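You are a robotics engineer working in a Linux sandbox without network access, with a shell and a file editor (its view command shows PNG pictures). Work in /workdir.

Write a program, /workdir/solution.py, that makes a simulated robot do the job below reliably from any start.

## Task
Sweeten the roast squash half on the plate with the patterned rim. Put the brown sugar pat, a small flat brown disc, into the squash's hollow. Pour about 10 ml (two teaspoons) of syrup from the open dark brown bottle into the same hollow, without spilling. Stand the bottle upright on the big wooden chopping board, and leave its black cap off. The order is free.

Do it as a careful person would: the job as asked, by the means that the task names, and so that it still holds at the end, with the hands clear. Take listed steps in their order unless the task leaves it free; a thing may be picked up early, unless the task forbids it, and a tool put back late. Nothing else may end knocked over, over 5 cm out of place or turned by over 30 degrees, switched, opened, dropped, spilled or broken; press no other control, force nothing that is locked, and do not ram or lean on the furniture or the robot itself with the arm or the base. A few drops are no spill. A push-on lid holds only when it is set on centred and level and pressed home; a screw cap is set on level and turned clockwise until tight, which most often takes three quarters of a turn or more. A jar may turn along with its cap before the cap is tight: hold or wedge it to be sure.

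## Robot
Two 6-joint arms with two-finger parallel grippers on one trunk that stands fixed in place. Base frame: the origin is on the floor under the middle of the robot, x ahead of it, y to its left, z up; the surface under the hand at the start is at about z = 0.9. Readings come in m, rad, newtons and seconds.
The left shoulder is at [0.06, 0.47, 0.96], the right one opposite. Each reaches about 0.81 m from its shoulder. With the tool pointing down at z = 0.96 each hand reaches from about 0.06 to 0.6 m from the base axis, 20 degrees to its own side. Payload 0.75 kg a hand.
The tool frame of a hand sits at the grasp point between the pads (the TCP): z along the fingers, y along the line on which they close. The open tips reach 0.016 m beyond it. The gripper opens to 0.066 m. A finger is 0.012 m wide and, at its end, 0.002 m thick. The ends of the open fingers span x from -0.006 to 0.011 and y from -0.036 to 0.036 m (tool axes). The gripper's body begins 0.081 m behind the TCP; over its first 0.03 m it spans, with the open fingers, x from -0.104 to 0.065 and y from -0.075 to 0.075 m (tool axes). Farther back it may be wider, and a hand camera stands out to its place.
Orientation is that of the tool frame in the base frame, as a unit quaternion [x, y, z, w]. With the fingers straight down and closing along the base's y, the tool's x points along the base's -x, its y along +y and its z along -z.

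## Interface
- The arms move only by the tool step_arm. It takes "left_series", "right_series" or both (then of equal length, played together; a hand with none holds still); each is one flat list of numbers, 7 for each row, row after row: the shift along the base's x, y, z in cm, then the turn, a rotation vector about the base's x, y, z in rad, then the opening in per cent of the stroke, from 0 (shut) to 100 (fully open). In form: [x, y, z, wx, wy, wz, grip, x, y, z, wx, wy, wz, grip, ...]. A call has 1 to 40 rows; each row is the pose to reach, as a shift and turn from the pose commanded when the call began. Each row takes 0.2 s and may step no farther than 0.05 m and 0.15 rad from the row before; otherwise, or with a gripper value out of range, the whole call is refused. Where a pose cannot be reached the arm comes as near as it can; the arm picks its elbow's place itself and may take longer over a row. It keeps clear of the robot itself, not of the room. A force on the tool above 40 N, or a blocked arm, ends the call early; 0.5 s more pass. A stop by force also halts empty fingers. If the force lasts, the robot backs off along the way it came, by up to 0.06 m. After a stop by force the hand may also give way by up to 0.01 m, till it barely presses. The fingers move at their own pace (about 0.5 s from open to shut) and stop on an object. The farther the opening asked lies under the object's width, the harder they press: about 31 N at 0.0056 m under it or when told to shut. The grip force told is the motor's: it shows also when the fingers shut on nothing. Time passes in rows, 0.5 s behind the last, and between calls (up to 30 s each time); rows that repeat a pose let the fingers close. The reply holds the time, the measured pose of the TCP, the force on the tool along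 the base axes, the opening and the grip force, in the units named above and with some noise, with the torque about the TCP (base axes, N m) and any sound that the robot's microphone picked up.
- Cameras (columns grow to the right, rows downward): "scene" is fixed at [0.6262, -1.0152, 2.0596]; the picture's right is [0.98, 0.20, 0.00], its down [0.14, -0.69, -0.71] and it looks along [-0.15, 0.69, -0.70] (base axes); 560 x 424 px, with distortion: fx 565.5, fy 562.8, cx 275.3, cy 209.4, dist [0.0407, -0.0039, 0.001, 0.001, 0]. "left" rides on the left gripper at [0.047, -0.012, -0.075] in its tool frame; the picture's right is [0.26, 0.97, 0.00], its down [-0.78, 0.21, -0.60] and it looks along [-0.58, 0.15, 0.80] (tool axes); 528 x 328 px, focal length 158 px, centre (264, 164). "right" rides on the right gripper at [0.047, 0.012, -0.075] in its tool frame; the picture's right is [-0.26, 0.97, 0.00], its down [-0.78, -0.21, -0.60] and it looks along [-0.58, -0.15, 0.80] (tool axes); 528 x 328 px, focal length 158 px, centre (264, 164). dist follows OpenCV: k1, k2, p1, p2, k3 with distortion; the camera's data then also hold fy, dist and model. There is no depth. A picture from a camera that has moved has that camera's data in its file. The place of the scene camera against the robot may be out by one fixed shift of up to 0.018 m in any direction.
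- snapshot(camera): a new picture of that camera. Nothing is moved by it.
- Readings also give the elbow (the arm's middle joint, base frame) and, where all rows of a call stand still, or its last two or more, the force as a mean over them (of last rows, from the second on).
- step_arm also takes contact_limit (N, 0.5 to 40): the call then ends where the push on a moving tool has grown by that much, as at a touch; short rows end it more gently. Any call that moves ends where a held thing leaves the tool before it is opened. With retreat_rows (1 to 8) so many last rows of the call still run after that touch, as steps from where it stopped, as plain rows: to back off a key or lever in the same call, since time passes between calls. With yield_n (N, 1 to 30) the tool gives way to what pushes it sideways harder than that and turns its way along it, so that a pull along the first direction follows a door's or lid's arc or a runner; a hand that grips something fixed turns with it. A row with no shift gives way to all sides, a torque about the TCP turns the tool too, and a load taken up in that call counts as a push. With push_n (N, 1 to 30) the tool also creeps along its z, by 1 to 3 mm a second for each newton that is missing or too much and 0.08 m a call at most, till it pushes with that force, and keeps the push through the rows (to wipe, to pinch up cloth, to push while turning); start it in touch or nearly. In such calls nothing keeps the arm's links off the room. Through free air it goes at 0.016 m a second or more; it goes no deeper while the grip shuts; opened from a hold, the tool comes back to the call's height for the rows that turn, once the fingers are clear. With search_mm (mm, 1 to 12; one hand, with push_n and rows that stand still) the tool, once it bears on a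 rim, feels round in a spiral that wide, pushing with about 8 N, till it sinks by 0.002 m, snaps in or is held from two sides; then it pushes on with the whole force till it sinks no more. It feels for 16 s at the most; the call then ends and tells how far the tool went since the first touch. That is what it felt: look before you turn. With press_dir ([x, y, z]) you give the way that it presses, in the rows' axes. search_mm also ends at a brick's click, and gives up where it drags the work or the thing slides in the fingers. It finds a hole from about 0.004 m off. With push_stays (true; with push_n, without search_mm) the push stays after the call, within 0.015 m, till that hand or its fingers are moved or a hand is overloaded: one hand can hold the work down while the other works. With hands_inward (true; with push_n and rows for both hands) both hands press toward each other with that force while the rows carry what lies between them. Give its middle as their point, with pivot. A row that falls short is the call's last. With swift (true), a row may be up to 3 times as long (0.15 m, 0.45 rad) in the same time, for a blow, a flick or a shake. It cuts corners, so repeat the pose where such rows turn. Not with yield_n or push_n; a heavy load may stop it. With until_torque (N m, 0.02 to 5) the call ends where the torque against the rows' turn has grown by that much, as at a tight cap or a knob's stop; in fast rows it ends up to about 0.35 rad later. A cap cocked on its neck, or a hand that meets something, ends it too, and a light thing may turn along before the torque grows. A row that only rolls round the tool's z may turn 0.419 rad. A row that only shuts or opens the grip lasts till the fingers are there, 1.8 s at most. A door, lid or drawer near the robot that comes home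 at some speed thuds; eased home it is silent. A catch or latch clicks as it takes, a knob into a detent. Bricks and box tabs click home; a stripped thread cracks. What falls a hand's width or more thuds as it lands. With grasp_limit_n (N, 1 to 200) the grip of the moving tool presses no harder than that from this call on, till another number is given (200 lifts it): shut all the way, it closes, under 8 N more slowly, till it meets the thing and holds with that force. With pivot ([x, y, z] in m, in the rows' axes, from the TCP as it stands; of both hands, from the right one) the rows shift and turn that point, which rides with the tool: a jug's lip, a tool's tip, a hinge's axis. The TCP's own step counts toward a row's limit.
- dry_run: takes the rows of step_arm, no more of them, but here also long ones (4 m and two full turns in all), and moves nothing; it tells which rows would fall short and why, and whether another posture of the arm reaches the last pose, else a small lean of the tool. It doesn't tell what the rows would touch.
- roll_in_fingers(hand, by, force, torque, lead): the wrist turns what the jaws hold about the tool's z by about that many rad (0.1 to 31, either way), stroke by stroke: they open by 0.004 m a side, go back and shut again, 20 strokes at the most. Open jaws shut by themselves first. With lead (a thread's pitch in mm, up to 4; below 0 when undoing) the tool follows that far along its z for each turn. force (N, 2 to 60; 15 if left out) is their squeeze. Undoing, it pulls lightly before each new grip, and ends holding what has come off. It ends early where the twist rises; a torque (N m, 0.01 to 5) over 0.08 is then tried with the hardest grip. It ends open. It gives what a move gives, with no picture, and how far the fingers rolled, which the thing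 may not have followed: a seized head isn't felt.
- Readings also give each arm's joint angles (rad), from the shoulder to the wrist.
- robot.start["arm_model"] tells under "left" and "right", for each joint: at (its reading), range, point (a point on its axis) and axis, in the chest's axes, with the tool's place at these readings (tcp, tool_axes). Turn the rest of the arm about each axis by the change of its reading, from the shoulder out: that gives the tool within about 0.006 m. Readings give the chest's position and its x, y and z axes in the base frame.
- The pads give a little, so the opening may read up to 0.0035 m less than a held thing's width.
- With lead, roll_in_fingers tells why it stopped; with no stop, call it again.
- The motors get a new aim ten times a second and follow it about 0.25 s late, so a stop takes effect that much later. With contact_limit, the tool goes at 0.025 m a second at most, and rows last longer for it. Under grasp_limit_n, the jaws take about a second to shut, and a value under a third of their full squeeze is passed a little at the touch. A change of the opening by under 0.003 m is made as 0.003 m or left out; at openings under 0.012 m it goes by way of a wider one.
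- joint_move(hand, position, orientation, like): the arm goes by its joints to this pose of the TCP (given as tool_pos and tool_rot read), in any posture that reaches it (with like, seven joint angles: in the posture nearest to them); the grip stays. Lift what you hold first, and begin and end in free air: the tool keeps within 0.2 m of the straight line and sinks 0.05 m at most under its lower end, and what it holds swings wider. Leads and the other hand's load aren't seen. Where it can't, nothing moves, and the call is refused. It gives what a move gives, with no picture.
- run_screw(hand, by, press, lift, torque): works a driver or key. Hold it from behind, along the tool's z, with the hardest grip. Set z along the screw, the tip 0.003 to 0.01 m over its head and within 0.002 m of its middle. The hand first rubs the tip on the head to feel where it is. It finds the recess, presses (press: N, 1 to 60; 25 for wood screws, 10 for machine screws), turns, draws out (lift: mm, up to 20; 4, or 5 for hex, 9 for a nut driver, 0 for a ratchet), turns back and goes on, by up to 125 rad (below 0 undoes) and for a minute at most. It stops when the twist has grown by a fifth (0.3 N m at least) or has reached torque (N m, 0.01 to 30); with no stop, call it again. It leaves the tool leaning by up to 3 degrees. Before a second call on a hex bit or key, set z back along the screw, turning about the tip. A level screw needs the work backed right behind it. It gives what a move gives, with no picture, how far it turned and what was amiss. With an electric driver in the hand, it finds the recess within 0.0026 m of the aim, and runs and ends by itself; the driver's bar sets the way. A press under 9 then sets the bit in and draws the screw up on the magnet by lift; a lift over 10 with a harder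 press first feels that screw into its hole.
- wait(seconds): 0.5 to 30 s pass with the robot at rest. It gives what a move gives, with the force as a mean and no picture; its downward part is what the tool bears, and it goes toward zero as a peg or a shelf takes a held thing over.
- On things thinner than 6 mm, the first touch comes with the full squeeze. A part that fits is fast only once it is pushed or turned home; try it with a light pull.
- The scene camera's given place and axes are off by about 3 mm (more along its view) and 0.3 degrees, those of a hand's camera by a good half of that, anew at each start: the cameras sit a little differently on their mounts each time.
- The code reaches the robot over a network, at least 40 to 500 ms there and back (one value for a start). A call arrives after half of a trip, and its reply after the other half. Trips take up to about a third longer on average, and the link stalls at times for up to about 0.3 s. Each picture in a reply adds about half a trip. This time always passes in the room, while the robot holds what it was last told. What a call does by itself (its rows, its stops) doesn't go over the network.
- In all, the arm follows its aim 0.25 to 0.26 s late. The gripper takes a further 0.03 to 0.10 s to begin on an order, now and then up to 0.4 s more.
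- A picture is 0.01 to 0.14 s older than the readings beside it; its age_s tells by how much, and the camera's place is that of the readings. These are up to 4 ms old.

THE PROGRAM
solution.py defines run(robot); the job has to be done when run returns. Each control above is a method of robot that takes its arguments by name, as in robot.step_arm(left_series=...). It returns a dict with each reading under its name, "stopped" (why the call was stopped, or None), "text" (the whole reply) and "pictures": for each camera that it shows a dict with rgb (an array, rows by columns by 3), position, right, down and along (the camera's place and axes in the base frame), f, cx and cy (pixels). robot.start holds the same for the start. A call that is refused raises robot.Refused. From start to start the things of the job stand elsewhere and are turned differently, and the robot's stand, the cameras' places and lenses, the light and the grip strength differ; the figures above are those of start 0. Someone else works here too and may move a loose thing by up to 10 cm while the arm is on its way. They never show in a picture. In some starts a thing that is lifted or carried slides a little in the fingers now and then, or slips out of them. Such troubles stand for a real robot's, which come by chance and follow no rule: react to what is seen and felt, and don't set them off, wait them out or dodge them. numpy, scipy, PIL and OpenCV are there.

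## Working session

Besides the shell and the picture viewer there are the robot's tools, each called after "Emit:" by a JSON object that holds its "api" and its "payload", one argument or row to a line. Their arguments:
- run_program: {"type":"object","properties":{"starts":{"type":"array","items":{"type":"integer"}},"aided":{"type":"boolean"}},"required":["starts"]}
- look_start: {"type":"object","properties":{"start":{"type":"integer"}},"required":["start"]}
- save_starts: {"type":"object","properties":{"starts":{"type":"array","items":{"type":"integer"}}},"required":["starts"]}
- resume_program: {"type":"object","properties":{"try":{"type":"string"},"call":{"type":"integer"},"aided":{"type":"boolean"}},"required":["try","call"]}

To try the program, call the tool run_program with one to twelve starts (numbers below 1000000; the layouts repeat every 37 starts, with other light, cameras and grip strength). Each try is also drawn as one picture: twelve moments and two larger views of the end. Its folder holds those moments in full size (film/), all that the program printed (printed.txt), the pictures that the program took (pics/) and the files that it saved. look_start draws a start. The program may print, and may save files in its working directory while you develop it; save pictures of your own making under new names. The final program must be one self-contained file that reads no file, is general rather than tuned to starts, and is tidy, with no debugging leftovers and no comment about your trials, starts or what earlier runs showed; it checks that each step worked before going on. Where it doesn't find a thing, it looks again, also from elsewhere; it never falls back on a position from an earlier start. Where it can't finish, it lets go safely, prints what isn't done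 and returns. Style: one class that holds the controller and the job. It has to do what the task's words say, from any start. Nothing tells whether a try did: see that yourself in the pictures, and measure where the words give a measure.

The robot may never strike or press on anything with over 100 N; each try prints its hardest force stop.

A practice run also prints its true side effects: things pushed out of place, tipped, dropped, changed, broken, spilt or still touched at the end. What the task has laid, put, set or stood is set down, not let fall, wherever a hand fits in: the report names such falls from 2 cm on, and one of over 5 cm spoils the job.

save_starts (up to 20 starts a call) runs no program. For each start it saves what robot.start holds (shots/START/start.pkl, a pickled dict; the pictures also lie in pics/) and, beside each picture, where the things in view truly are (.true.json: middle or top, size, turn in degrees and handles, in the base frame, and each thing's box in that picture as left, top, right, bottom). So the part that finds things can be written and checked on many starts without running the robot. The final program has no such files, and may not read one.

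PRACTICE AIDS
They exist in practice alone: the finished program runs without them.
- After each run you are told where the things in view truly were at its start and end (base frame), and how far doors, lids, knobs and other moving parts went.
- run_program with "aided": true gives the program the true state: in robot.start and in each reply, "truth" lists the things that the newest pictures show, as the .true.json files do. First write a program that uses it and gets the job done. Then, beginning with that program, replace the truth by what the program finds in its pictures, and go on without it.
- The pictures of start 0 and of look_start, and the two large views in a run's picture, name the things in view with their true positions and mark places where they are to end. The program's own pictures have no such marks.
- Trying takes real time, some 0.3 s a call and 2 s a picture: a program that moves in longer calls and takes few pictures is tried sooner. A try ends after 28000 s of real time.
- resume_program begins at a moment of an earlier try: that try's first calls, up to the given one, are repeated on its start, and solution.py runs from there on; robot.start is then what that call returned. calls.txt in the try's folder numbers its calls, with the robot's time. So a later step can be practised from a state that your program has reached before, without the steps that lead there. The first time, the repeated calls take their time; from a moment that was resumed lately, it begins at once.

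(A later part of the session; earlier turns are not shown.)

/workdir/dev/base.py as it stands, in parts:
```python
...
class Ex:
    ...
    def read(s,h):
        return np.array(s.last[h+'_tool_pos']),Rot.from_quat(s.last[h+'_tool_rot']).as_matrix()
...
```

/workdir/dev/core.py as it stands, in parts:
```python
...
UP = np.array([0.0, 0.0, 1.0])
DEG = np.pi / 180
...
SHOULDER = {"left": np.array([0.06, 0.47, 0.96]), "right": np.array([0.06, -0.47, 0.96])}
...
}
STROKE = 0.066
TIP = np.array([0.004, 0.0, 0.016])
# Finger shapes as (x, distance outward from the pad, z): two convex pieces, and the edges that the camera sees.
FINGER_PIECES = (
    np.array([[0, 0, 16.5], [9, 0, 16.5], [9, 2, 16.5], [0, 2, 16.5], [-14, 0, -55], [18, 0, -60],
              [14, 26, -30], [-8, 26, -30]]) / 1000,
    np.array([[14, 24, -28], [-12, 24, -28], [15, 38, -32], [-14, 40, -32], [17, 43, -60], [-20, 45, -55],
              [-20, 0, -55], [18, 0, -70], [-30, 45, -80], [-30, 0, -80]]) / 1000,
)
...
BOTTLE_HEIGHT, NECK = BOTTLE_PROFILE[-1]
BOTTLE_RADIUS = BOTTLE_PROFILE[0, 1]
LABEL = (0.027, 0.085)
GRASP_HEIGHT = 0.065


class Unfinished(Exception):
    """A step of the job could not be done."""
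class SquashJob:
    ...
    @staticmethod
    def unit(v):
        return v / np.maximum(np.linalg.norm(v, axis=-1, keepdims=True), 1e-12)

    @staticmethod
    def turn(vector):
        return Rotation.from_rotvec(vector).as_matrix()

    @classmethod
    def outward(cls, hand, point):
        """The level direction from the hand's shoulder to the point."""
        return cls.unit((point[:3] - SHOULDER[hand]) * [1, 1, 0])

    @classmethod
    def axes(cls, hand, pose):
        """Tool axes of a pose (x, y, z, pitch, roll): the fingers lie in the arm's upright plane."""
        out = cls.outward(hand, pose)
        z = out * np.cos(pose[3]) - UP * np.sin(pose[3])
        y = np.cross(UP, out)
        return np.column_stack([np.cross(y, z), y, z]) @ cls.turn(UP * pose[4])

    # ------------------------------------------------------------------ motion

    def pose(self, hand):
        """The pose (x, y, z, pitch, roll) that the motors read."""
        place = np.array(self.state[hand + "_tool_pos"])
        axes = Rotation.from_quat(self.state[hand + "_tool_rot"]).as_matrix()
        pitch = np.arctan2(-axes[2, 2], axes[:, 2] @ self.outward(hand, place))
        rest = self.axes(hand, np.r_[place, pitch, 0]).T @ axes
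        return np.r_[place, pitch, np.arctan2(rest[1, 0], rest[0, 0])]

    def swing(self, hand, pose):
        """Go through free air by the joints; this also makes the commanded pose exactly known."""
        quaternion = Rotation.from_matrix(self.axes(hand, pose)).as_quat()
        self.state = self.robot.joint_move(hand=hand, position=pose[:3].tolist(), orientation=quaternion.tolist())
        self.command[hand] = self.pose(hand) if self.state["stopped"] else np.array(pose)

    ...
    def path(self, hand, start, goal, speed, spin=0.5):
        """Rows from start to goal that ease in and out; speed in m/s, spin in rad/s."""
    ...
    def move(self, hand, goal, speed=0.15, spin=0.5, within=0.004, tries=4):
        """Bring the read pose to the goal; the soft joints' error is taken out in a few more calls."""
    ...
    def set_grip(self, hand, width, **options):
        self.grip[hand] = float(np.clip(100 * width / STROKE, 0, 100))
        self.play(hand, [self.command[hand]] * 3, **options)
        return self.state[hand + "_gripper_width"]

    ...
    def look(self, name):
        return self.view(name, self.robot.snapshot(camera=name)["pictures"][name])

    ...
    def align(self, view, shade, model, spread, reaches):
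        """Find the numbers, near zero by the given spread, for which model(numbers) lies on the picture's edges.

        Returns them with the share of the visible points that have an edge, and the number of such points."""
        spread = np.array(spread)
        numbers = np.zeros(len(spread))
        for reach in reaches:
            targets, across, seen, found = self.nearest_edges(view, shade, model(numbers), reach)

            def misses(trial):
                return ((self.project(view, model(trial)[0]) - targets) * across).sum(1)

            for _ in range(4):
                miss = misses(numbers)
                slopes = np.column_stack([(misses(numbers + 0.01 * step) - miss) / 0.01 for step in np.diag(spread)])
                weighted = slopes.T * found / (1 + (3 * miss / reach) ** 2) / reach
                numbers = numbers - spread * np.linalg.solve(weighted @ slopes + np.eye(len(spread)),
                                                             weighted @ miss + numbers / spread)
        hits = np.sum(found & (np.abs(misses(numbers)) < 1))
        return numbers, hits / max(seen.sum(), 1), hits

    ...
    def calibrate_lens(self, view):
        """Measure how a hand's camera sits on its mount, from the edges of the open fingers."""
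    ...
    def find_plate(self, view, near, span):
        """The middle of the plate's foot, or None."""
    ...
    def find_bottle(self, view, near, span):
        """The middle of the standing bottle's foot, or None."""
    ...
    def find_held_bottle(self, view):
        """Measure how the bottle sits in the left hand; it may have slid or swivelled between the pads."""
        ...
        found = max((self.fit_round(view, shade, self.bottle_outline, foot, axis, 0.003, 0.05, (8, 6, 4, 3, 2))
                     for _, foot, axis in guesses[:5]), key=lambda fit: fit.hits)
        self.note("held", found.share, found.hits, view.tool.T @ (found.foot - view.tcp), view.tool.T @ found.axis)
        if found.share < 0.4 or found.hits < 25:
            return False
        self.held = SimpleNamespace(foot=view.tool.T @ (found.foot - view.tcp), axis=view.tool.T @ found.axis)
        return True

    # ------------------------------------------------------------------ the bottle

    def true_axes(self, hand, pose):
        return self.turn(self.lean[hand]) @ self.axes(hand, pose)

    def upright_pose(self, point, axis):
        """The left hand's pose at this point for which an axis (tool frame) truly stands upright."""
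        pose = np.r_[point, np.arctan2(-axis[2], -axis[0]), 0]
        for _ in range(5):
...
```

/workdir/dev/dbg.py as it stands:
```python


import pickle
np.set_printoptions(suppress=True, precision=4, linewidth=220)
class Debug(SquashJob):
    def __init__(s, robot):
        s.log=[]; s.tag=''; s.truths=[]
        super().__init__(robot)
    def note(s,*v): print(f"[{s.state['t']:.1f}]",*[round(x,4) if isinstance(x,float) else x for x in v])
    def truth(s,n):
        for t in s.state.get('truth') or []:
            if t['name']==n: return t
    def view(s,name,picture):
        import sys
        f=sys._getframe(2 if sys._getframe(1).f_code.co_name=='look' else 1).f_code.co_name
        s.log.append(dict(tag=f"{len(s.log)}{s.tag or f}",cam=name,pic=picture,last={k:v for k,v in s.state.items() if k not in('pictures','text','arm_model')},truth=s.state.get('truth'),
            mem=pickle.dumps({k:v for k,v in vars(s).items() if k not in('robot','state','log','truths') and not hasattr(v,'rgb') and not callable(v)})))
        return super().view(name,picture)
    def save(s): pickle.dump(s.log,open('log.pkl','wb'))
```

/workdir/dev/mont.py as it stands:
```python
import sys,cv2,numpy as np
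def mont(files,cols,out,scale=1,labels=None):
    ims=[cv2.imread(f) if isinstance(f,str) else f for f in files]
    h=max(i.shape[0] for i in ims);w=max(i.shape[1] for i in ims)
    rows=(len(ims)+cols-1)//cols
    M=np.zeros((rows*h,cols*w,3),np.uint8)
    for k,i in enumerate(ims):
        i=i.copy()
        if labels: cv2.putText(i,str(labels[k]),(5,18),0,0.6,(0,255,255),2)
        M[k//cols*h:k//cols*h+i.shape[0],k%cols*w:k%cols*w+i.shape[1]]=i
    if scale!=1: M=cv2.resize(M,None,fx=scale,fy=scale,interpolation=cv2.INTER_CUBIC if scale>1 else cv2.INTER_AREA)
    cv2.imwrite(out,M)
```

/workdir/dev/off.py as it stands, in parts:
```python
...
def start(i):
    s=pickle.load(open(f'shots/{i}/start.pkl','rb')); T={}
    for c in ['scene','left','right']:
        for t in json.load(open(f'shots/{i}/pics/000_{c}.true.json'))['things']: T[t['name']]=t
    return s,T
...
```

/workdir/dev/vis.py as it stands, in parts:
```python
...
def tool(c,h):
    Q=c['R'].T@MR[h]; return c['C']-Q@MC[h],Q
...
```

View /workdir/dev/m0.png

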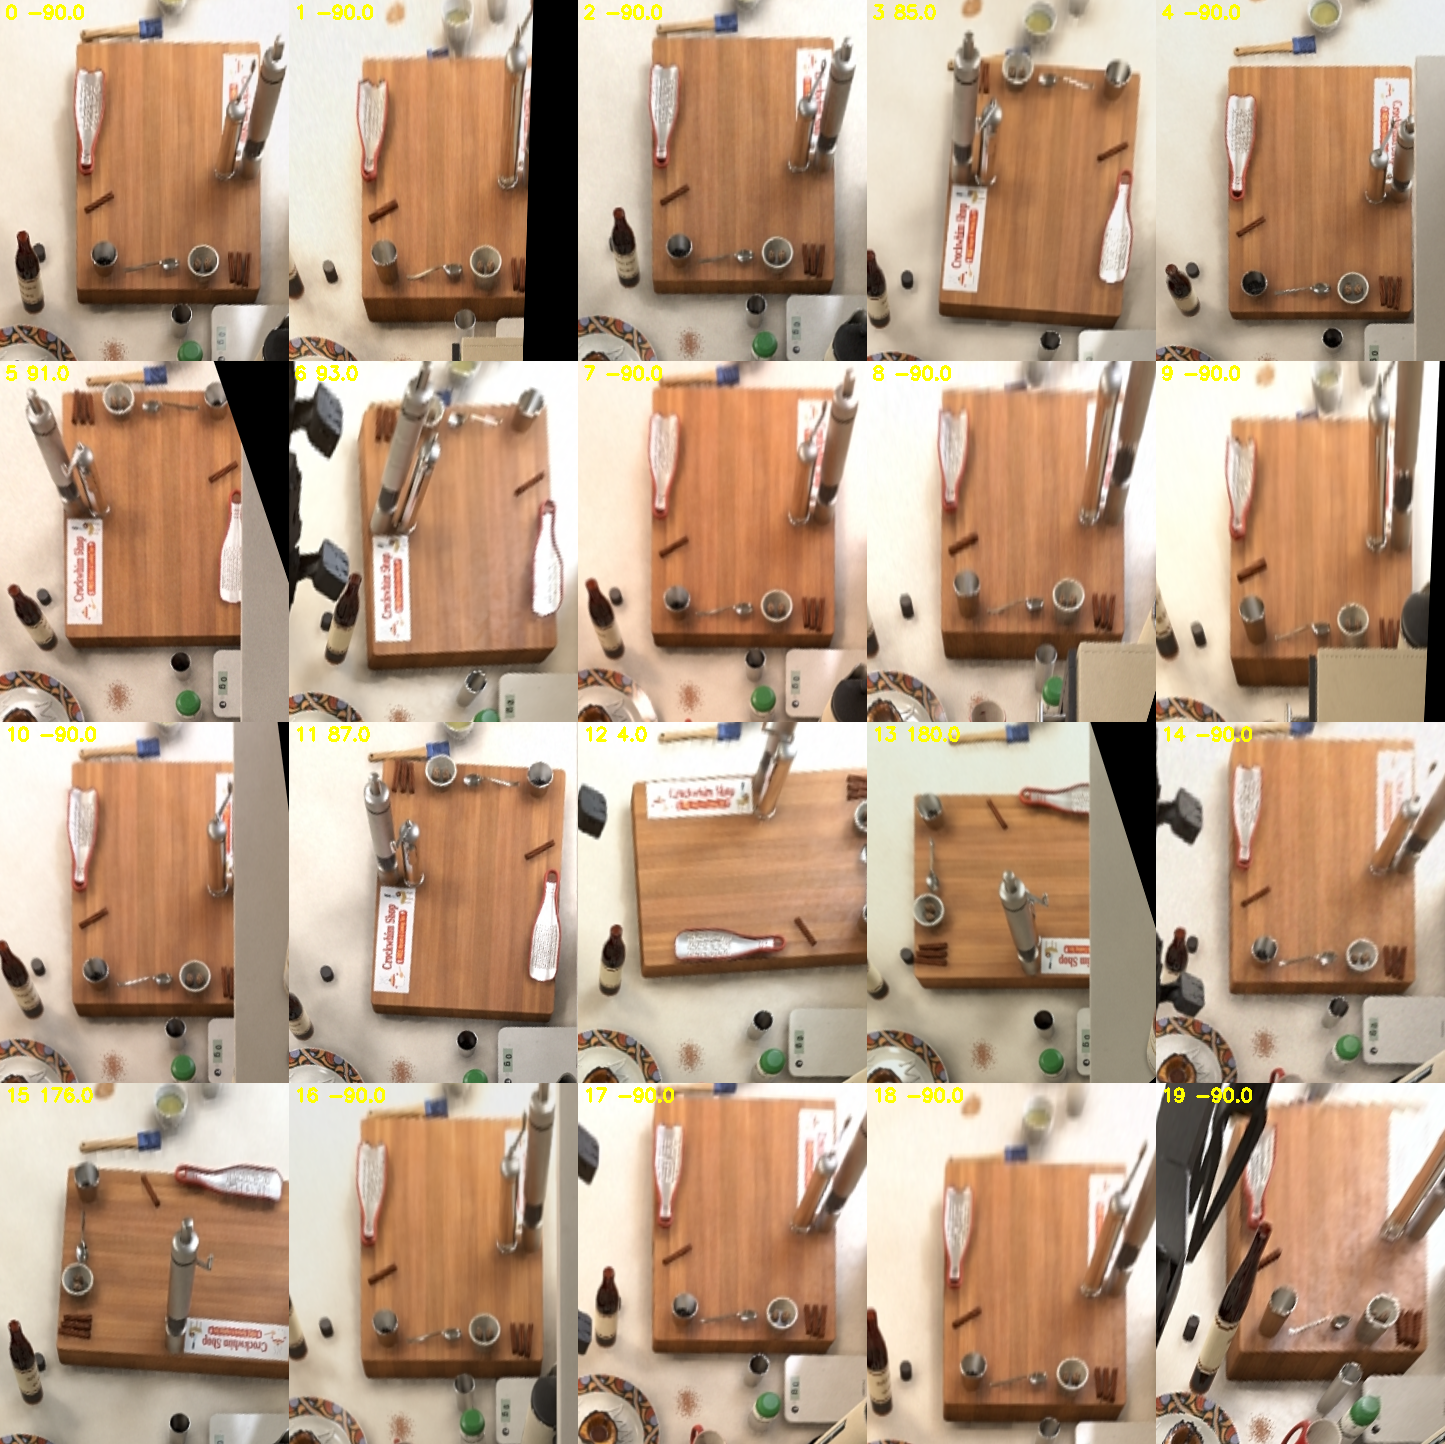

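```bash
cd /workdir; python3 - <<'EOF'
s=open('dev/core.py').read()
s=s.replace('''GRASP_HEIGHT = 0.065
''','''GRASP_HEIGHT = 0.05
PAT_RADIUS, PAT_HEIGHT = 0.0098, 0.009
HOLLOW_FLOOR = 0.019
GLAZE_RADIUS, GLAZE_LEVEL = 0.0225, 0.024  # the glossy film that the hollow holds from roasting
HOLLOW_FLARE = 0.85  # growth of the hollow's radius with height
SQUASH_TOP = 0.047
BOARD_TOP = 0.038
DOSE = 10.0  # ml
''')
s=s.replace('''STROKE = 0.066
''','''WRIST_REACH, HAND_LENGTH = 0.585, 0.2
PARK = {"left": np.array([0.26, 0.42, 1.22, 55 * DEG, 0]), "right": np.array([0.3, -0.4, 1.13, 65 * DEG, 170 * DEG])}
STROKE = 0.066
''')
s=s.replace('''    # ------------------------------------------------------------------ motion
''','''    @classmethod
    def steepest(cls, hand, point, limit):
        """The steepest pitch up to the limit at which the hand reaches the point with some bend left in the elbow."""
        for pitch in np.arange(limit, 0, -DEG):
            wrist = point - HAND_LENGTH * (cls.outward(hand, point) * np.cos(pitch) - UP * np.sin(pitch))
            if np.linalg.norm(wrist - SHOULDER[hand]) < WRIST_REACH:
                break
        return pitch

    # ------------------------------------------------------------------ motion
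''')
s=s.replace('''        hits = np.sum(found & (np.abs(misses(numbers)) < 1))
''','''        slack = np.maximum(0.0009 * view.focal[0] / np.linalg.norm(model(numbers)[0] - view.eye, axis=1), 1)
        hits = np.sum(found & (np.abs(misses(numbers)) < slack))
''')
i=s.index("    # ------------------------------------------------------------------ the bottle")
s=s[:i]+'''    # ------------------------------------------------------------------ the sugar pat

    def true_axes(self, hand, pose):
        return self.turn(self.lean[hand]) @ self.axes(hand, pose)

    def tip_pose(self, point):
        """The right hand's pose, from above, that puts the middle of its fingertips at the point."""
        pose = np.r_[point, self.steepest("right", point + 0.02 * UP, 76 * DEG), PARK["right"][4]]
        pose[:3] -= self.true_axes("right", pose) @ TIP
        return pose

    def take_pat(self, pat):
        """Come down on the pat step by step, looking anew before each, and pinch it lightly."""
        self.set_grip("right", STROKE)
        heights = (0.1, 0.05, 0.02)
        stage = 0
        for _ in range(12):
            self.move("right", self.tip_pose(pat + heights[stage] * UP), within=0.002 if stage == 2 else 0.008)
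            view = self.look("right")
            seen = self.find_pat(view, pat, 0.13)
            if seen is None:
                return False
            moved, pat = np.linalg.norm(seen - pat), seen
            self.note("pat", stage, pat, moved)
            stage = 0 if moved > 0.03 else stage + (moved < 0.006 or stage < 2)
            if stage == len(heights):
                break
        else:
            return False
        self.grip["right"] = 100 * 0.042 / STROKE
        self.move("right", self.tip_pose(pat - 0.001 * UP), 0.03, within=0.0015, tries=2)
        self.note("down", self.pose("right") - self.tip_pose(pat), self.command["right"] - self.pose("right"), self.state["right_force"])
        self.look("right")
        width = self.set_grip("right", 0, grasp_limit_n=4)
        self.note("shut", width, self.state["right_grasp_force"])
        self.look("right")
        self.move("right", self.pose("right") + [0, 0, 0.075, 0, 0], 0.06, tries=0)
        self.note("up", self.state["right_gripper_width"], self.state["right_grasp_force"])
        self.look("right")
        return self.holds("right")

    def holds(self, hand):
        low, high = (0.04, 0.06) if hand == "left" else (0.006, 0.025)
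        return self.grip[hand] == 0 and low < self.state[hand + "_gripper_width"] < high

    def lay_pat(self):
        """Carry the pat over the hollow, centre it by the camera and set it down."""
        for height, speed in ((0.075, 0.12), (0.05, 0.05), (0.05, 0.05)):
            self.move("right", self.tip_pose(self.hollow + height * UP), speed, within=0.002)
            if not self.holds("right"):
                return False
            before = self.hollow
            if not self.locate_hollow(self.look("right")):
                raise Unfinished("the squash's hollow was lost from sight")
            self.note("lay", self.hollow, self.hollow - before)
        self.move("right", self.tip_pose(self.hollow + 0.004 * UP), 0.03, within=0.002, tries=2)
        self.look("right")
        self.set_grip("right", self.state["right_gripper_width"] + 0.011)
        self.look("right")
        self.move("right", self.tip_pose(self.hollow + 0.06 * UP), 0.04, tries=0)
        self.set_grip("right", STROKE)
        self.look("right")
        return True

    # ------------------------------------------------------------------ the bottle

    def upright_pose(self, point, axis):
        """The left hand's pose at this point for which an axis (tool frame) truly stands upright."""
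        pose = np.r_[point, np.arctan2(-axis[2], -axis[0]), 0]
        for _ in range(5):
            error = np.cross(self.true_axes("left", pose) @ axis, UP)
            out = self.outward("left", pose)
            pose[3] += error @ np.cross(UP, out)
            pose[4] += error @ out / np.cos(pose[3])
        return pose

    def standing_pose(self, foot):
        """The left hand's pose that holds the bottle upright with its foot at this point."""
        pose = self.upright_pose(foot, self.held.axis)
        return self.upright_pose(foot - self.true_axes("left", pose) @ self.held.foot, self.held.axis)

    def take_bottle(self, foot):
        """Close in on the bottle step by step, looking anew before each, and shut the fingers on its label."""
        self.set_grip("left", STROKE)
        stages = ((0.14, 0.12, 50), (0.08, 0.025, 30), (0.04, 0, 28), (0.014, 0, 28), (-0.004, 0, 28))
        stage = 0
        for _ in range(16):
            back, rise, pitch = stages[stage]
            back = min(back, np.linalg.norm((foot - SHOULDER["left"])[:2]) - 0.2)
            point = foot - back * self.outward("left", foot) + (GRASP_HEIGHT + rise) * UP
            axis = np.array([-np.cos(pitch * DEG), 0, -np.sin(pitch * DEG)])
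            self.move("left", self.upright_pose(point, axis), 0.12 if stage < 2 else 0.04, within=0.002 if stage else 0.01)
            view = self.look("left")
            seen = self.find_bottle(view, foot, 0.12 if stage < 3 else 0.02)
            if seen is None:
                return False
            miss = view.tcp + back * self.outward("left", seen) - seen - (GRASP_HEIGHT + rise) * UP
            foot = seen
            aside = abs(miss @ view.tool[:, 1])
            self.note("bottle", stage, foot, miss, aside, self.lean["left"] / DEG)
            if np.linalg.norm(miss) > 0.035 and stage:
                stage = 0
            elif aside < (0.03, 0.012, 0.004, 0.004, 0.004)[stage]:
                stage += 1
            if stage == len(stages):
                break
        else:
            return False
        self.held = SimpleNamespace(foot=view.tool.T @ (foot - view.tcp) * [1, 0, 1], axis=view.tool.T @ UP)
        self.set_grip("left", 0)
        if not self.holds("left"):
            return False
        self.move("left", self.pose("left") + [0, 0, 0.055, 0, 0], 0.06, tries=0)
        return self.holds("left") and self.find_held_bottle(self.look("left"))

    # ------------------------------------------------------------------ pouring

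    @staticmethod
    def lip(foot, axis):
        """The lowest point of the mouth of a tilted bottle."""
        down = axis * axis[2] - UP
        return foot + BOTTLE_HEIGHT * axis + NECK * down / max(np.linalg.norm(down), 0.1)

    def pour_pose(self, target, tilt, pitch):
        """The left hand's pose with the bottle's lip over the target, as low as the hand and bottle may safely go."""
        pose = np.r_[target, pitch, tilt]
        fingers = np.concatenate([(piece + [0, BOTTLE_RADIUS, 0]) * [1, side, 1] for piece in FINGER_PIECES for side in (-1, 1)])
        for _ in range(8):
            axes = self.true_axes("left", pose)
            foot, axis = axes @ self.held.foot, axes @ self.held.axis
            lowest = min((fingers @ axes[2]).min(), foot[2] - BOTTLE_RADIUS * np.sin(tilt), self.lip(foot, axis)[2] - 0.02)
            pose[:2] = (target - self.lip(foot, axis))[:2]
            pose[2] = target[2] - HOLLOW_FLOOR + SQUASH_TOP + 0.012 - lowest
            pose[4] += 1.2 * (tilt - np.arccos(axis[2]))
        return pose

    def note(self, *values):
        pass
'''
open('dev/core.py','w').write(s)
EOF
cat > dev/exp4.py <<'EOF'
class Aided(Debug):
    def find_pat(s,view,near,span):
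        t=s.truth('brown sugar pat'); return np.r_[t['centre'][:2],0.9]+s.off
    def locate_hollow(s,view):
        p=s.find_plate(view,s.hollow*[1,1,0]+[0,0,0.9],0.03); s.note('plate',p)
        if p is not None: s.hollow=p+HOLLOW_FLOOR*UP
        return True
def run(robot):
    e=Aided(robot); e.off=np.zeros(3)
    e.state=dict(robot.start)
    sq=np.array(e.truth('squash')['top']); b=np.array(e.truth('maple syrup bottle')['centre']); b[2]=0.9; pat=np.r_[e.truth('brown sugar pat')['centre'][:2],0.9]
    try:
        for h in SHOULDER: e.calibrate_lens(e.view(h,robot.start['pictures'][h]))
        for h in SHOULDER: e.swing(h,PARK[h])
        e.tag='park'; e.look('scene'); e.look('left'); v=e.look('right'); e.tag=''
        p=e.find_plate(v,sq-0.019*UP,0.03); print('plate',p,e.lean['right']/DEG)
        e.hollow=sq
        print(e.take_pat(pat),e.truth('brown sugar pat'))
        e.lay_pat(); print(e.truth('brown sugar pat'),e.truth('squash'))
        e.move('right',np.r_[e.hollow-0.1*e.outward('right',sq)+0.12*UP,45*DEG,170*DEG],tries=0)
        print(e.take_bottle(b),e.held)
        v=e.outward('right',sq)
        e.move('right',np.r_[e.hollow-0.055*v+0.07*UP,35*DEG,170*DEG]); e.tag='ref'; e.locate_hollow(e.look('right'))
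        pitch=e.steepest('left',e.pour_pose(sq,88*DEG,25*DEG)[:3],32*DEG); print('pitch',pitch/DEG)
        P=e.pour_pose(sq,40*DEG,pitch); e.move('left',P+[0.02,0.02,0.015,0,0],0.1,tries=1)
        for t in(50,60,70,76):
            e.move('left',e.pour_pose(sq,t*DEG,pitch),0.05,tries=1); e.tag=f't{t}'; e.look('right'); print(t,e.truth('maple syrup bottle'),e.state['left_joint angles'])
            if t in(60,76): e.look('left')
        e.look('scene')
    finally: e.save()
EOF
cat dev/core.py dev/dbg.py dev/exp4.py > solution.py
```

```text
(no output)
```

Emit:
{"api": "run_program", "payload": {
  "starts": [3,13],
  "aided": true
}}

```text
start 3: the program ran to its end; ended at 74 s after 72 calls; force stops 1, the hardest at 45 N; side effects: syrup bottle tipped; syrup bottle is still touched; picture: runs/011_start3/film.png
truly, at the start (base frame, m): brown sugar pat middle [0.259, -0.376, 0.905], turned -138.0 degrees; squash top [0.41, -0.15, 0.919], turned -90.0 degrees; maple syrup bottle middle [0.378, 0.108, 0.975], turned 90.0 degrees; roast squash half middle [0.406, -0.157, 0.927], turned -90.0 degrees; butcher block board middle [0.782, 0.398, 0.919], turned 85.0 degrees; patterned plate middle [0.41, -0.15, 0.913], turned -90.0 degrees; syrup bottle cap middle [0.45, 0.2, 0.909], turned -90.0 degrees; sign card middle [0.595, 0.271, 0.938], turned 84.0 degrees
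truly, at the end (base frame, m): brown sugar pat middle [0.405, -0.15, 0.923], turned -120.0 degrees; squash top [0.407, -0.15, 0.919], turned -89.0 degrees; maple syrup bottle middle [0.48, -0.136, 1.026], turned 83.0 degrees; roast squash half middle [0.403, -0.157, 0.927], turned -89.0 degrees; butcher block board middle [0.782, 0.398, 0.919], turned 85.0 degrees; patterned plate middle [0.41, -0.15, 0.913], turned -90.0 degrees; mug middle [0.66, -0.21, 0.947], turned 110.0 degrees; tongs middle [0.686, -0.32, 0.915], turned 0.0 degrees; dial middle [0.825, -0.095, 0.948], turned to 0.0 degrees (shut 0.0, open 355.0); kitchen timer middle [0.825, -0.095, 0.917], turned -90.0 degrees; steel peppercorn cup middle [0.805, 0.01, 0.923], turned -90.0 degrees; syrup bottle cap middle [0.45, 0.2, 0.909], turned -90.0 degrees; kitchen scale tare button middle [0.909, -0.08, 0.919], slid to -0.0 (shut 0.0, open 0.002); sign card middle [0.595, 0.271, 0.938], turned 84.0 degrees
truly, parts that move: pepper mill plunger slides from 0 (shut) to 16 (open) mm: -0 at the start, -0 to -0 on the way, -0 at the end; mill crank turns from 0 (shut) to 360 (open) degrees: 0 at the start, 0 to 0 on the way, 0 at the end; mill hatch turns from 0 (shut) to 40 (open) degrees: 0 at the start, 0 to 0 on the way, 0 at the end; top baking cabinet drawer slides from 0 (shut) to 475 (open) mm: 0 at the start, 0 to 0 on the way, 0 at the end; dial turns from 0 (shut) to 355 (open) degrees: 0 at the start, 0 to 0 on the way, 0 at the end; kitchen scale tare button slides from 0 (shut) to 2 (open) mm: -0 at the start, -0 to -0 on the way, -0 at the end
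plate [ 0.4142 -0.1503  0.9004] [1.2959 2.202  0.    ]
[7.7] pat 0 [ 0.259 -0.376  0.9  ] 0.0
[9.0] pat 1 [ 0.259 -0.376  0.9  ] 0.0
[10.1] pat 2 [ 0.259 -0.376  0.9  ] 0.0
[12.8] down [-0.      0.      0.0015 -0.0024  0.0168] [0. 0. 0. 0. 0.] [-4.2, -1.1, 1.5]
[16.2] shut 0.0168 5.0
[18.7] up 0.0168 5.2
True {'name': 'brown sugar pat', 'centre': [0.259, -0.376, 0.972], 'size': [0.021, 0.018, 0.009], 'yaw': -138.0, 'tilt': 1, 'foot_top_z': [0.967, 0.977]}
[23.2] plate [ 0.4065 -0.1457  0.8997]
[23.2] lay [ 0.4065 -0.1457  0.9187] [-0.0035  0.0043 -0.0003]
[25.6] plate None
[25.6] lay [ 0.4065 -0.1457  0.9187] [0. 0. 0.]
[29.8] plate None
[29.8] lay [ 0.4065 -0.1457  0.9187] [0. 0. 0.]
{'name': 'brown sugar pat', 'centre': [0.405, -0.15, 0.923], 'size': [0.021, 0.018, 0.009], 'yaw': -120.0, 'tilt': 0, 'foot_top_z': [0.919, 0.928]} {'name': 'squash', 'top': [0.407, -0.15, 0.919], 'size': [0.032, 0.032], 'yaw': -89.0}
[46.5] bottle 0 [0.3866 0.1154 0.8913] [-0.0067 -0.0038  0.0104] 0.0071 [ 1.5548 -2.258   0.    ]
[48.8] bottle 1 [0.3898 0.1122 0.8944] [-0.0024  0.0011 -0.004 ] 0.0009 [ 0.9113 -2.2998  0.    ]
[52.2] bottle 2 [0.3867 0.1118 0.8964] [ 0.0038  0.0002 -0.0029] 0.0029 [ 1.3035 -2.7203  0.    ]
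[54.2] bottle 3 [0.3863 0.1115 0.8964] [ 0.0011 -0.001  -0.0005] 0.0001 [ 1.5802 -2.4233  0.    ]
[56.2] bottle 4 [0.3848 0.1115 0.8967] [ 0.0015 -0.0002 -0.    ] 0.001 [ 1.538  -3.1825  0.    ]
[60.2] held 0.5467 41 [0.0468 0.0012 0.0192] [-0.8703 -0.007  -0.4924]
True namespace(foot=array([0.0468, 0.0012, 0.0192]), axis=array([-0.8703, -0.007 , -0.4924]))
[63.7] plate [ 0.4083 -0.1467  0.9041]
pitch 18.999999999999982
50 {'name': 'maple syrup bottle', 'centre': [0.467, -0.134, 1.031], 'size': [0.056, 0.056, 0.15], 'yaw': 74.0, 'tilt': 50, 'foot_top_z': [0.953, 1.11]} [0.953, 0.813, 0.0, 0.913, -0.049, 0.188, -0.815]
60 {'name': 'maple syrup bottle', 'centre': [0.471, -0.137, 1.031], 'size': [0.056, 0.056, 0.15], 'yaw': 76.0, 'tilt': 60, 'foot_top_z': [0.959, 1.102]} [0.948, 0.838, 0.0, 0.867, -0.04, 0.192, -1.03]
70 {'name': 'maple syrup bottle', 'centre': [0.478, -0.135, 1.029], 'size': [0.056, 0.056, 0.15], 'yaw': 79.0, 'tilt': 70, 'foot_top_z': [0.967, 1.092]} [0.939, 0.855, 0.0, 0.829, -0.059, 0.222, -1.213]
76 {'name': 'maple syrup bottle', 'centre': [0.48, -0.136, 1.026], 'size': [0.056, 0.056, 0.15], 'yaw': 83.0, 'tilt': 76, 'foot_top_z': [0.971, 1.082]} [0.937, 0.869, 0.0, 0.806, -0.054, 0.223, -1.342]

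start 13: the program ran to its end; ended at 67 s after 65 calls; force stops 0; side effects: syrup bottle tipped; syrup bottle is still touched; picture: runs/011_start13/film.png
truly, at the start (base frame, m): brown sugar pat middle [0.486, -0.265, 0.905], turned 72.0 degrees; squash top [0.41, -0.05, 0.919], turned -90.0 degrees; maple syrup bottle middle [0.371, 0.22, 0.975], turned -165.0 degrees; roast squash half middle [0.406, -0.057, 0.927], turned -90.0 degrees; butcher block board middle [0.787, 0.448, 0.919], turned 180.0 degrees; patterned plate middle [0.41, -0.05, 0.913], turned -90.0 degrees; syrup bottle cap middle [0.45, 0.3, 0.909], turned -90.0 degrees; cinnamon stick middle [0.525, 0.257, 0.942], turned 174.0 degrees; cinnamon stick middle [0.528, 0.276, 0.942], turned 179.0 degrees; cinnamon stick middle [0.531, 0.295, 0.942], turned -176.0 degrees; whole nutmeg middle [0.529, 0.356, 0.949], turned 168.0 degrees; nutmeg dish middle [0.529, 0.368, 0.949], turned 180.0 degrees; whole nutmeg middle [0.529, 0.38, 0.949], turned -172.0 degrees; tasting spoon middle [0.532, 0.493, 0.945], turned -87.0 degrees; mug middle [0.66, -0.11, 0.947], turned 110.0 degrees
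truly, at the end (base frame, m): brown sugar pat middle [0.484, -0.261, 0.905], turned 62.0 degrees; squash top [0.41, -0.05, 0.919], turned -90.0 degrees; maple syrup bottle middle [0.48, -0.035, 1.002], turned 111.0 degrees; roast squash half middle [0.406, -0.057, 0.927], turned -90.0 degrees; butcher block board middle [0.787, 0.448, 0.919], turned 180.0 degrees; patterned plate middle [0.41, -0.05, 0.913], turned -90.0 degrees; mug middle [0.66, -0.11, 0.947], turned 110.0 degrees; tongs middle [0.686, -0.22, 0.915], turned 0.0 degrees; cinnamon stick middle [0.525, 0.257, 0.942], turned 174.0 degrees; cinnamon stick middle [0.528, 0.276, 0.942], turned 179.0 degrees; dial middle [0.825, 0.005, 0.948], turned to 0.0 degrees (shut 0.0, open 355.0); kitchen timer middle [0.825, 0.005, 0.917], turned -90.0 degrees; cinnamon stick middle [0.531, 0.295, 0.942], turned -176.0 degrees; steel peppercorn cup middle [0.805, 0.11, 0.923], turned -90.0 degrees; syrup bottle cap middle [0.45, 0.3, 0.909], turned -90.0 degrees; steel pepper mill middle [0.773, 0.251, 0.982], turned 180.0 degrees
truly, parts that move: top baking cabinet drawer slides from 0 (shut) to 475 (open) mm: 0 at the start, 0 to 0 on the way, 0 at the end; toaster oven door turns from 0 (shut) to 88 (open) degrees: -0 at the start, -0 to -0 on the way, -0 at the end; dial turns from 0 (shut) to 355 (open) degrees: 0 at the start, 0 to 0 on the way, 0 at the end
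plate [ 0.406  -0.0482  0.9003] [-0.8755 -0.7086  0.    ]
[8.3] pat 0 [ 0.486 -0.265  0.9  ] 0.0
[9.5] pat 1 [ 0.486 -0.265  0.9  ] 0.0
[11.3] pat 2 [ 0.486 -0.265  0.9  ] 0.0
[14.5] down [-0.0002  0.0006  0.0031 -0.011  -0.0038] [-0.0008 -0.001  -0.0092  0.0163  0.0066] [4.0, 0.9, 21.1]
[20.5] shut 0.0238 2.7
[23.0] up 0.0 14.9
False {'name': 'brown sugar pat', 'centre': [0.484, -0.261, 0.905], 'size': [0.021, 0.018, 0.009], 'yaw': 62.0, 'tilt': 0, 'foot_top_z': [0.9, 0.909]}
{'name': 'brown sugar pat', 'centre': [0.484, -0.261, 0.905], 'size': [0.021, 0.018, 0.009], 'yaw': 62.0, 'tilt': 0, 'foot_top_z': [0.9, 0.909]} {'name': 'squash', 'top': [0.41, -0.05, 0.919], 'size': [0.032, 0.032], 'yaw': -90.0}
[33.5] bottle 0 [0.3678 0.2195 0.8974] [0.001  0.0006 0.006 ] 0.0014 [ 3.3828 -0.2487  0.    ]
[35.8] bottle 1 [0.3827 0.2317 0.9051] [-0.0125 -0.0086 -0.0076] 0.0142 [ 0.5081 -0.9292  0.    ]
[38.4] bottle 1 [0.3793 0.2269 0.9043] [ 0.0032  0.0046 -0.0002] 0.0056 [ 1.1524 -0.5296  0.    ]
[43.3] bottle 2 [0.3795 0.2328 0.9046] [-0.0007 -0.0058 -0.0006] 0.005 [1.8622 0.8988 0.    ]
[44.5] bottle 2 [0.3803 0.233  0.9047] [-0.     -0.0008 -0.001 ] 0.0007 [1.7095 1.1726 0.    ]
[47.1] bottle 3 [0.3786 0.2328 0.9054] [0.0017 0.0011 0.0002] 0.0019 [2.2131 0.647  0.    ]
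[49.1] bottle 4 [0.378  0.232  0.9057] [ 0.0006  0.0009 -0.0008] 0.0011 [2.2983 0.8209 0.    ]
[53.0] held 0.7067 53 [ 0.0452 -0.0001  0.0196] [-0.8759  0.0012 -0.4824]
True namespace(foot=array([ 0.0452, -0.0001,  0.0196]), axis=array([-0.8759,  0.0012, -0.4824]))
[56.0] plate [ 0.4152 -0.0547  0.9008]
pitch 32.0
50 {'name': 'maple syrup bottle', 'centre': [0.461, -0.021, 1.022], 'size': [0.056, 0.056, 0.15], 'yaw': 142.0, 'tilt': 52, 'foot_top_z': [0.945, 1.098]} [0.848, 0.449, 0.0, 1.415, -0.009, 0.278, -0.997]
60 {'name': 'maple syrup bottle', 'centre': [0.468, -0.027, 1.014], 'size': [0.056, 0.056, 0.15], 'yaw': 130.0, 'tilt': 62, 'foot_top_z': [0.946, 1.083]} [0.843, 0.489, 0.0, 1.374, -0.01, 0.264, -1.225]
70 {'name': 'maple syrup bottle', 'centre': [0.475, -0.029, 1.004], 'size': [0.056, 0.056, 0.15], 'yaw': 118.0, 'tilt': 72, 'foot_top_z': [0.946, 1.062]} [0.834, 0.525, 0.0, 1.333, -0.007, 0.271, -1.454]
76 {'name': 'maple syrup bottle', 'centre': [0.48, -0.035, 1.002], 'size': [0.056, 0.056, 0.15], 'yaw': 111.0, 'tilt': 79, 'foot_top_z': [0.952, 1.053]} [0.834, 0.553, 0.0, 1.286, 0.012, 0.283, -1.611]
```

```bash
cd /workdir; cat > dev/show.py <<'EOF'
import sys; sys.path.insert(0,'dev')
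from mont import *
import pickle,glob
# usage: show.py cols scale RUN:ids RUN:ids ...
ims=[];lab=[]
for a in sys.argv[3:]:
    r,_,ids=a.partition(':'); L=pickle.load(open(glob.glob(f'runs/{r}*')[0]+'/log.pkl','rb')) if not glob.glob(f'runs/{r}') else pickle.load(open(f'runs/{r}/log.pkl','rb'))
    sel=[]
    for t in (ids.split(',') if ids else [f'0-{len(L)-1}']):
        if t[0].isdigit():
            lo,_,hi=t.partition('-'); sel+=list(range(int(lo),int(hi or lo)+1))
        else: sel+=[i for i,l in enumerate(L) if t in l['tag']]
    for i in sel:
        if i<len(L): ims.append(np.ascontiguousarray(L[i]['pic']['rgb'][:,:,::-1])); lab.append(r.split('start')[-1]+':'+L[i]['tag'])
h=min(i.shape[0] for i in ims)
ims=[i if i.shape[0]==h else cv2.resize(i,None,fx=h/i.shape[0],fy=h/i.shape[0],interpolation=cv2.INTER_AREA) for i in ims]
mont(ims,int(sys.argv[1]),'dev/m0.png',scale=float(sys.argv[2]),labels=lab)
EOF
python3 dev/show.py 3 1 011_start3:2-16
```

```text
(no output)
```

View /workdir/dev/m0.png

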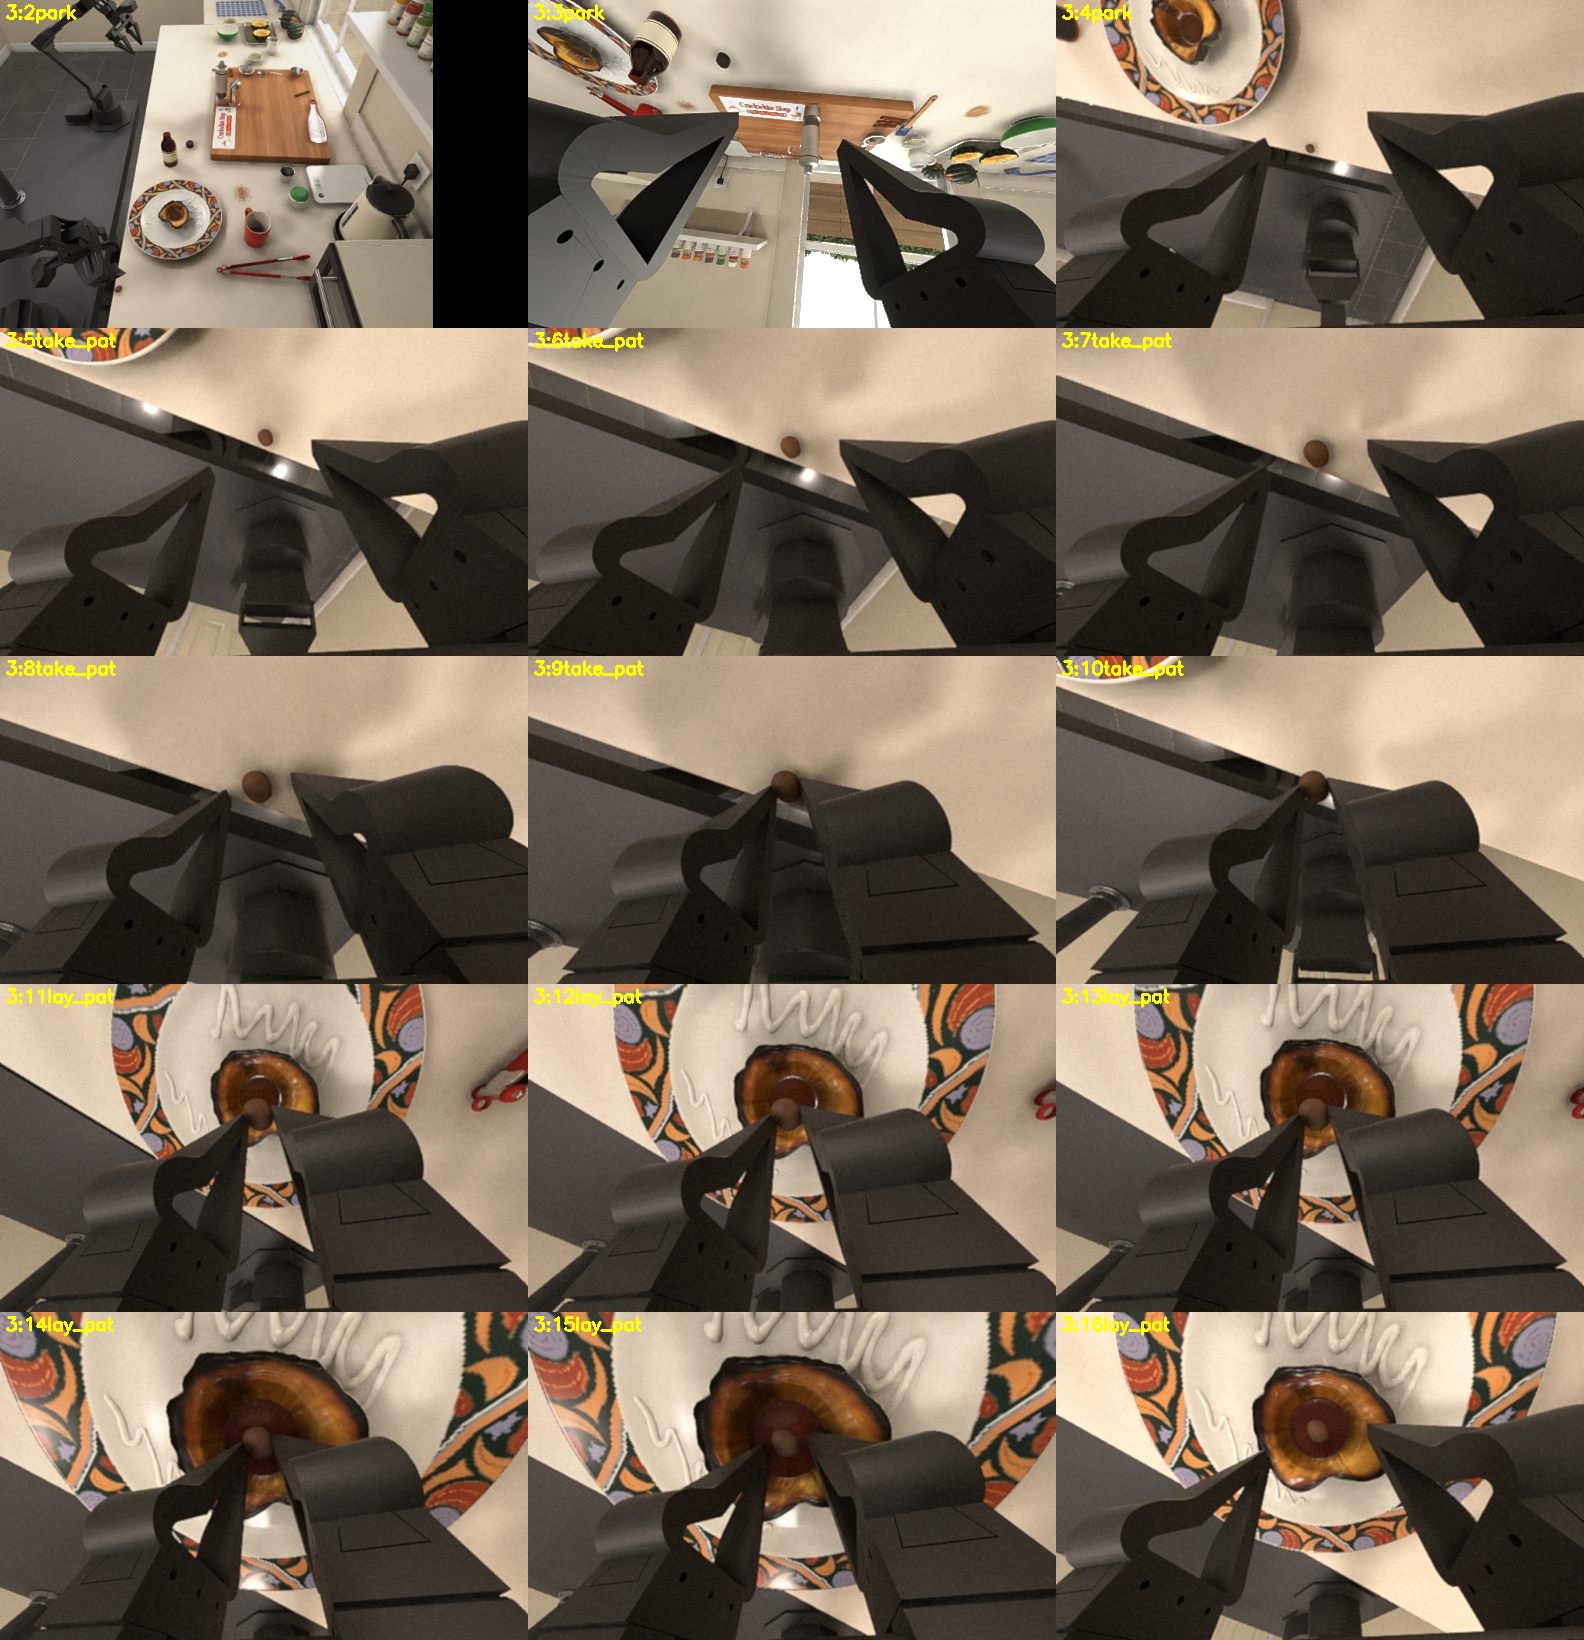

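```bash
cd /workdir; python3 dev/show.py 3 1 011_start3:ref,t50,t70,t76 011_start13:3,4,7,8,9,ref,t70,t76
```

```text
(no output)
```

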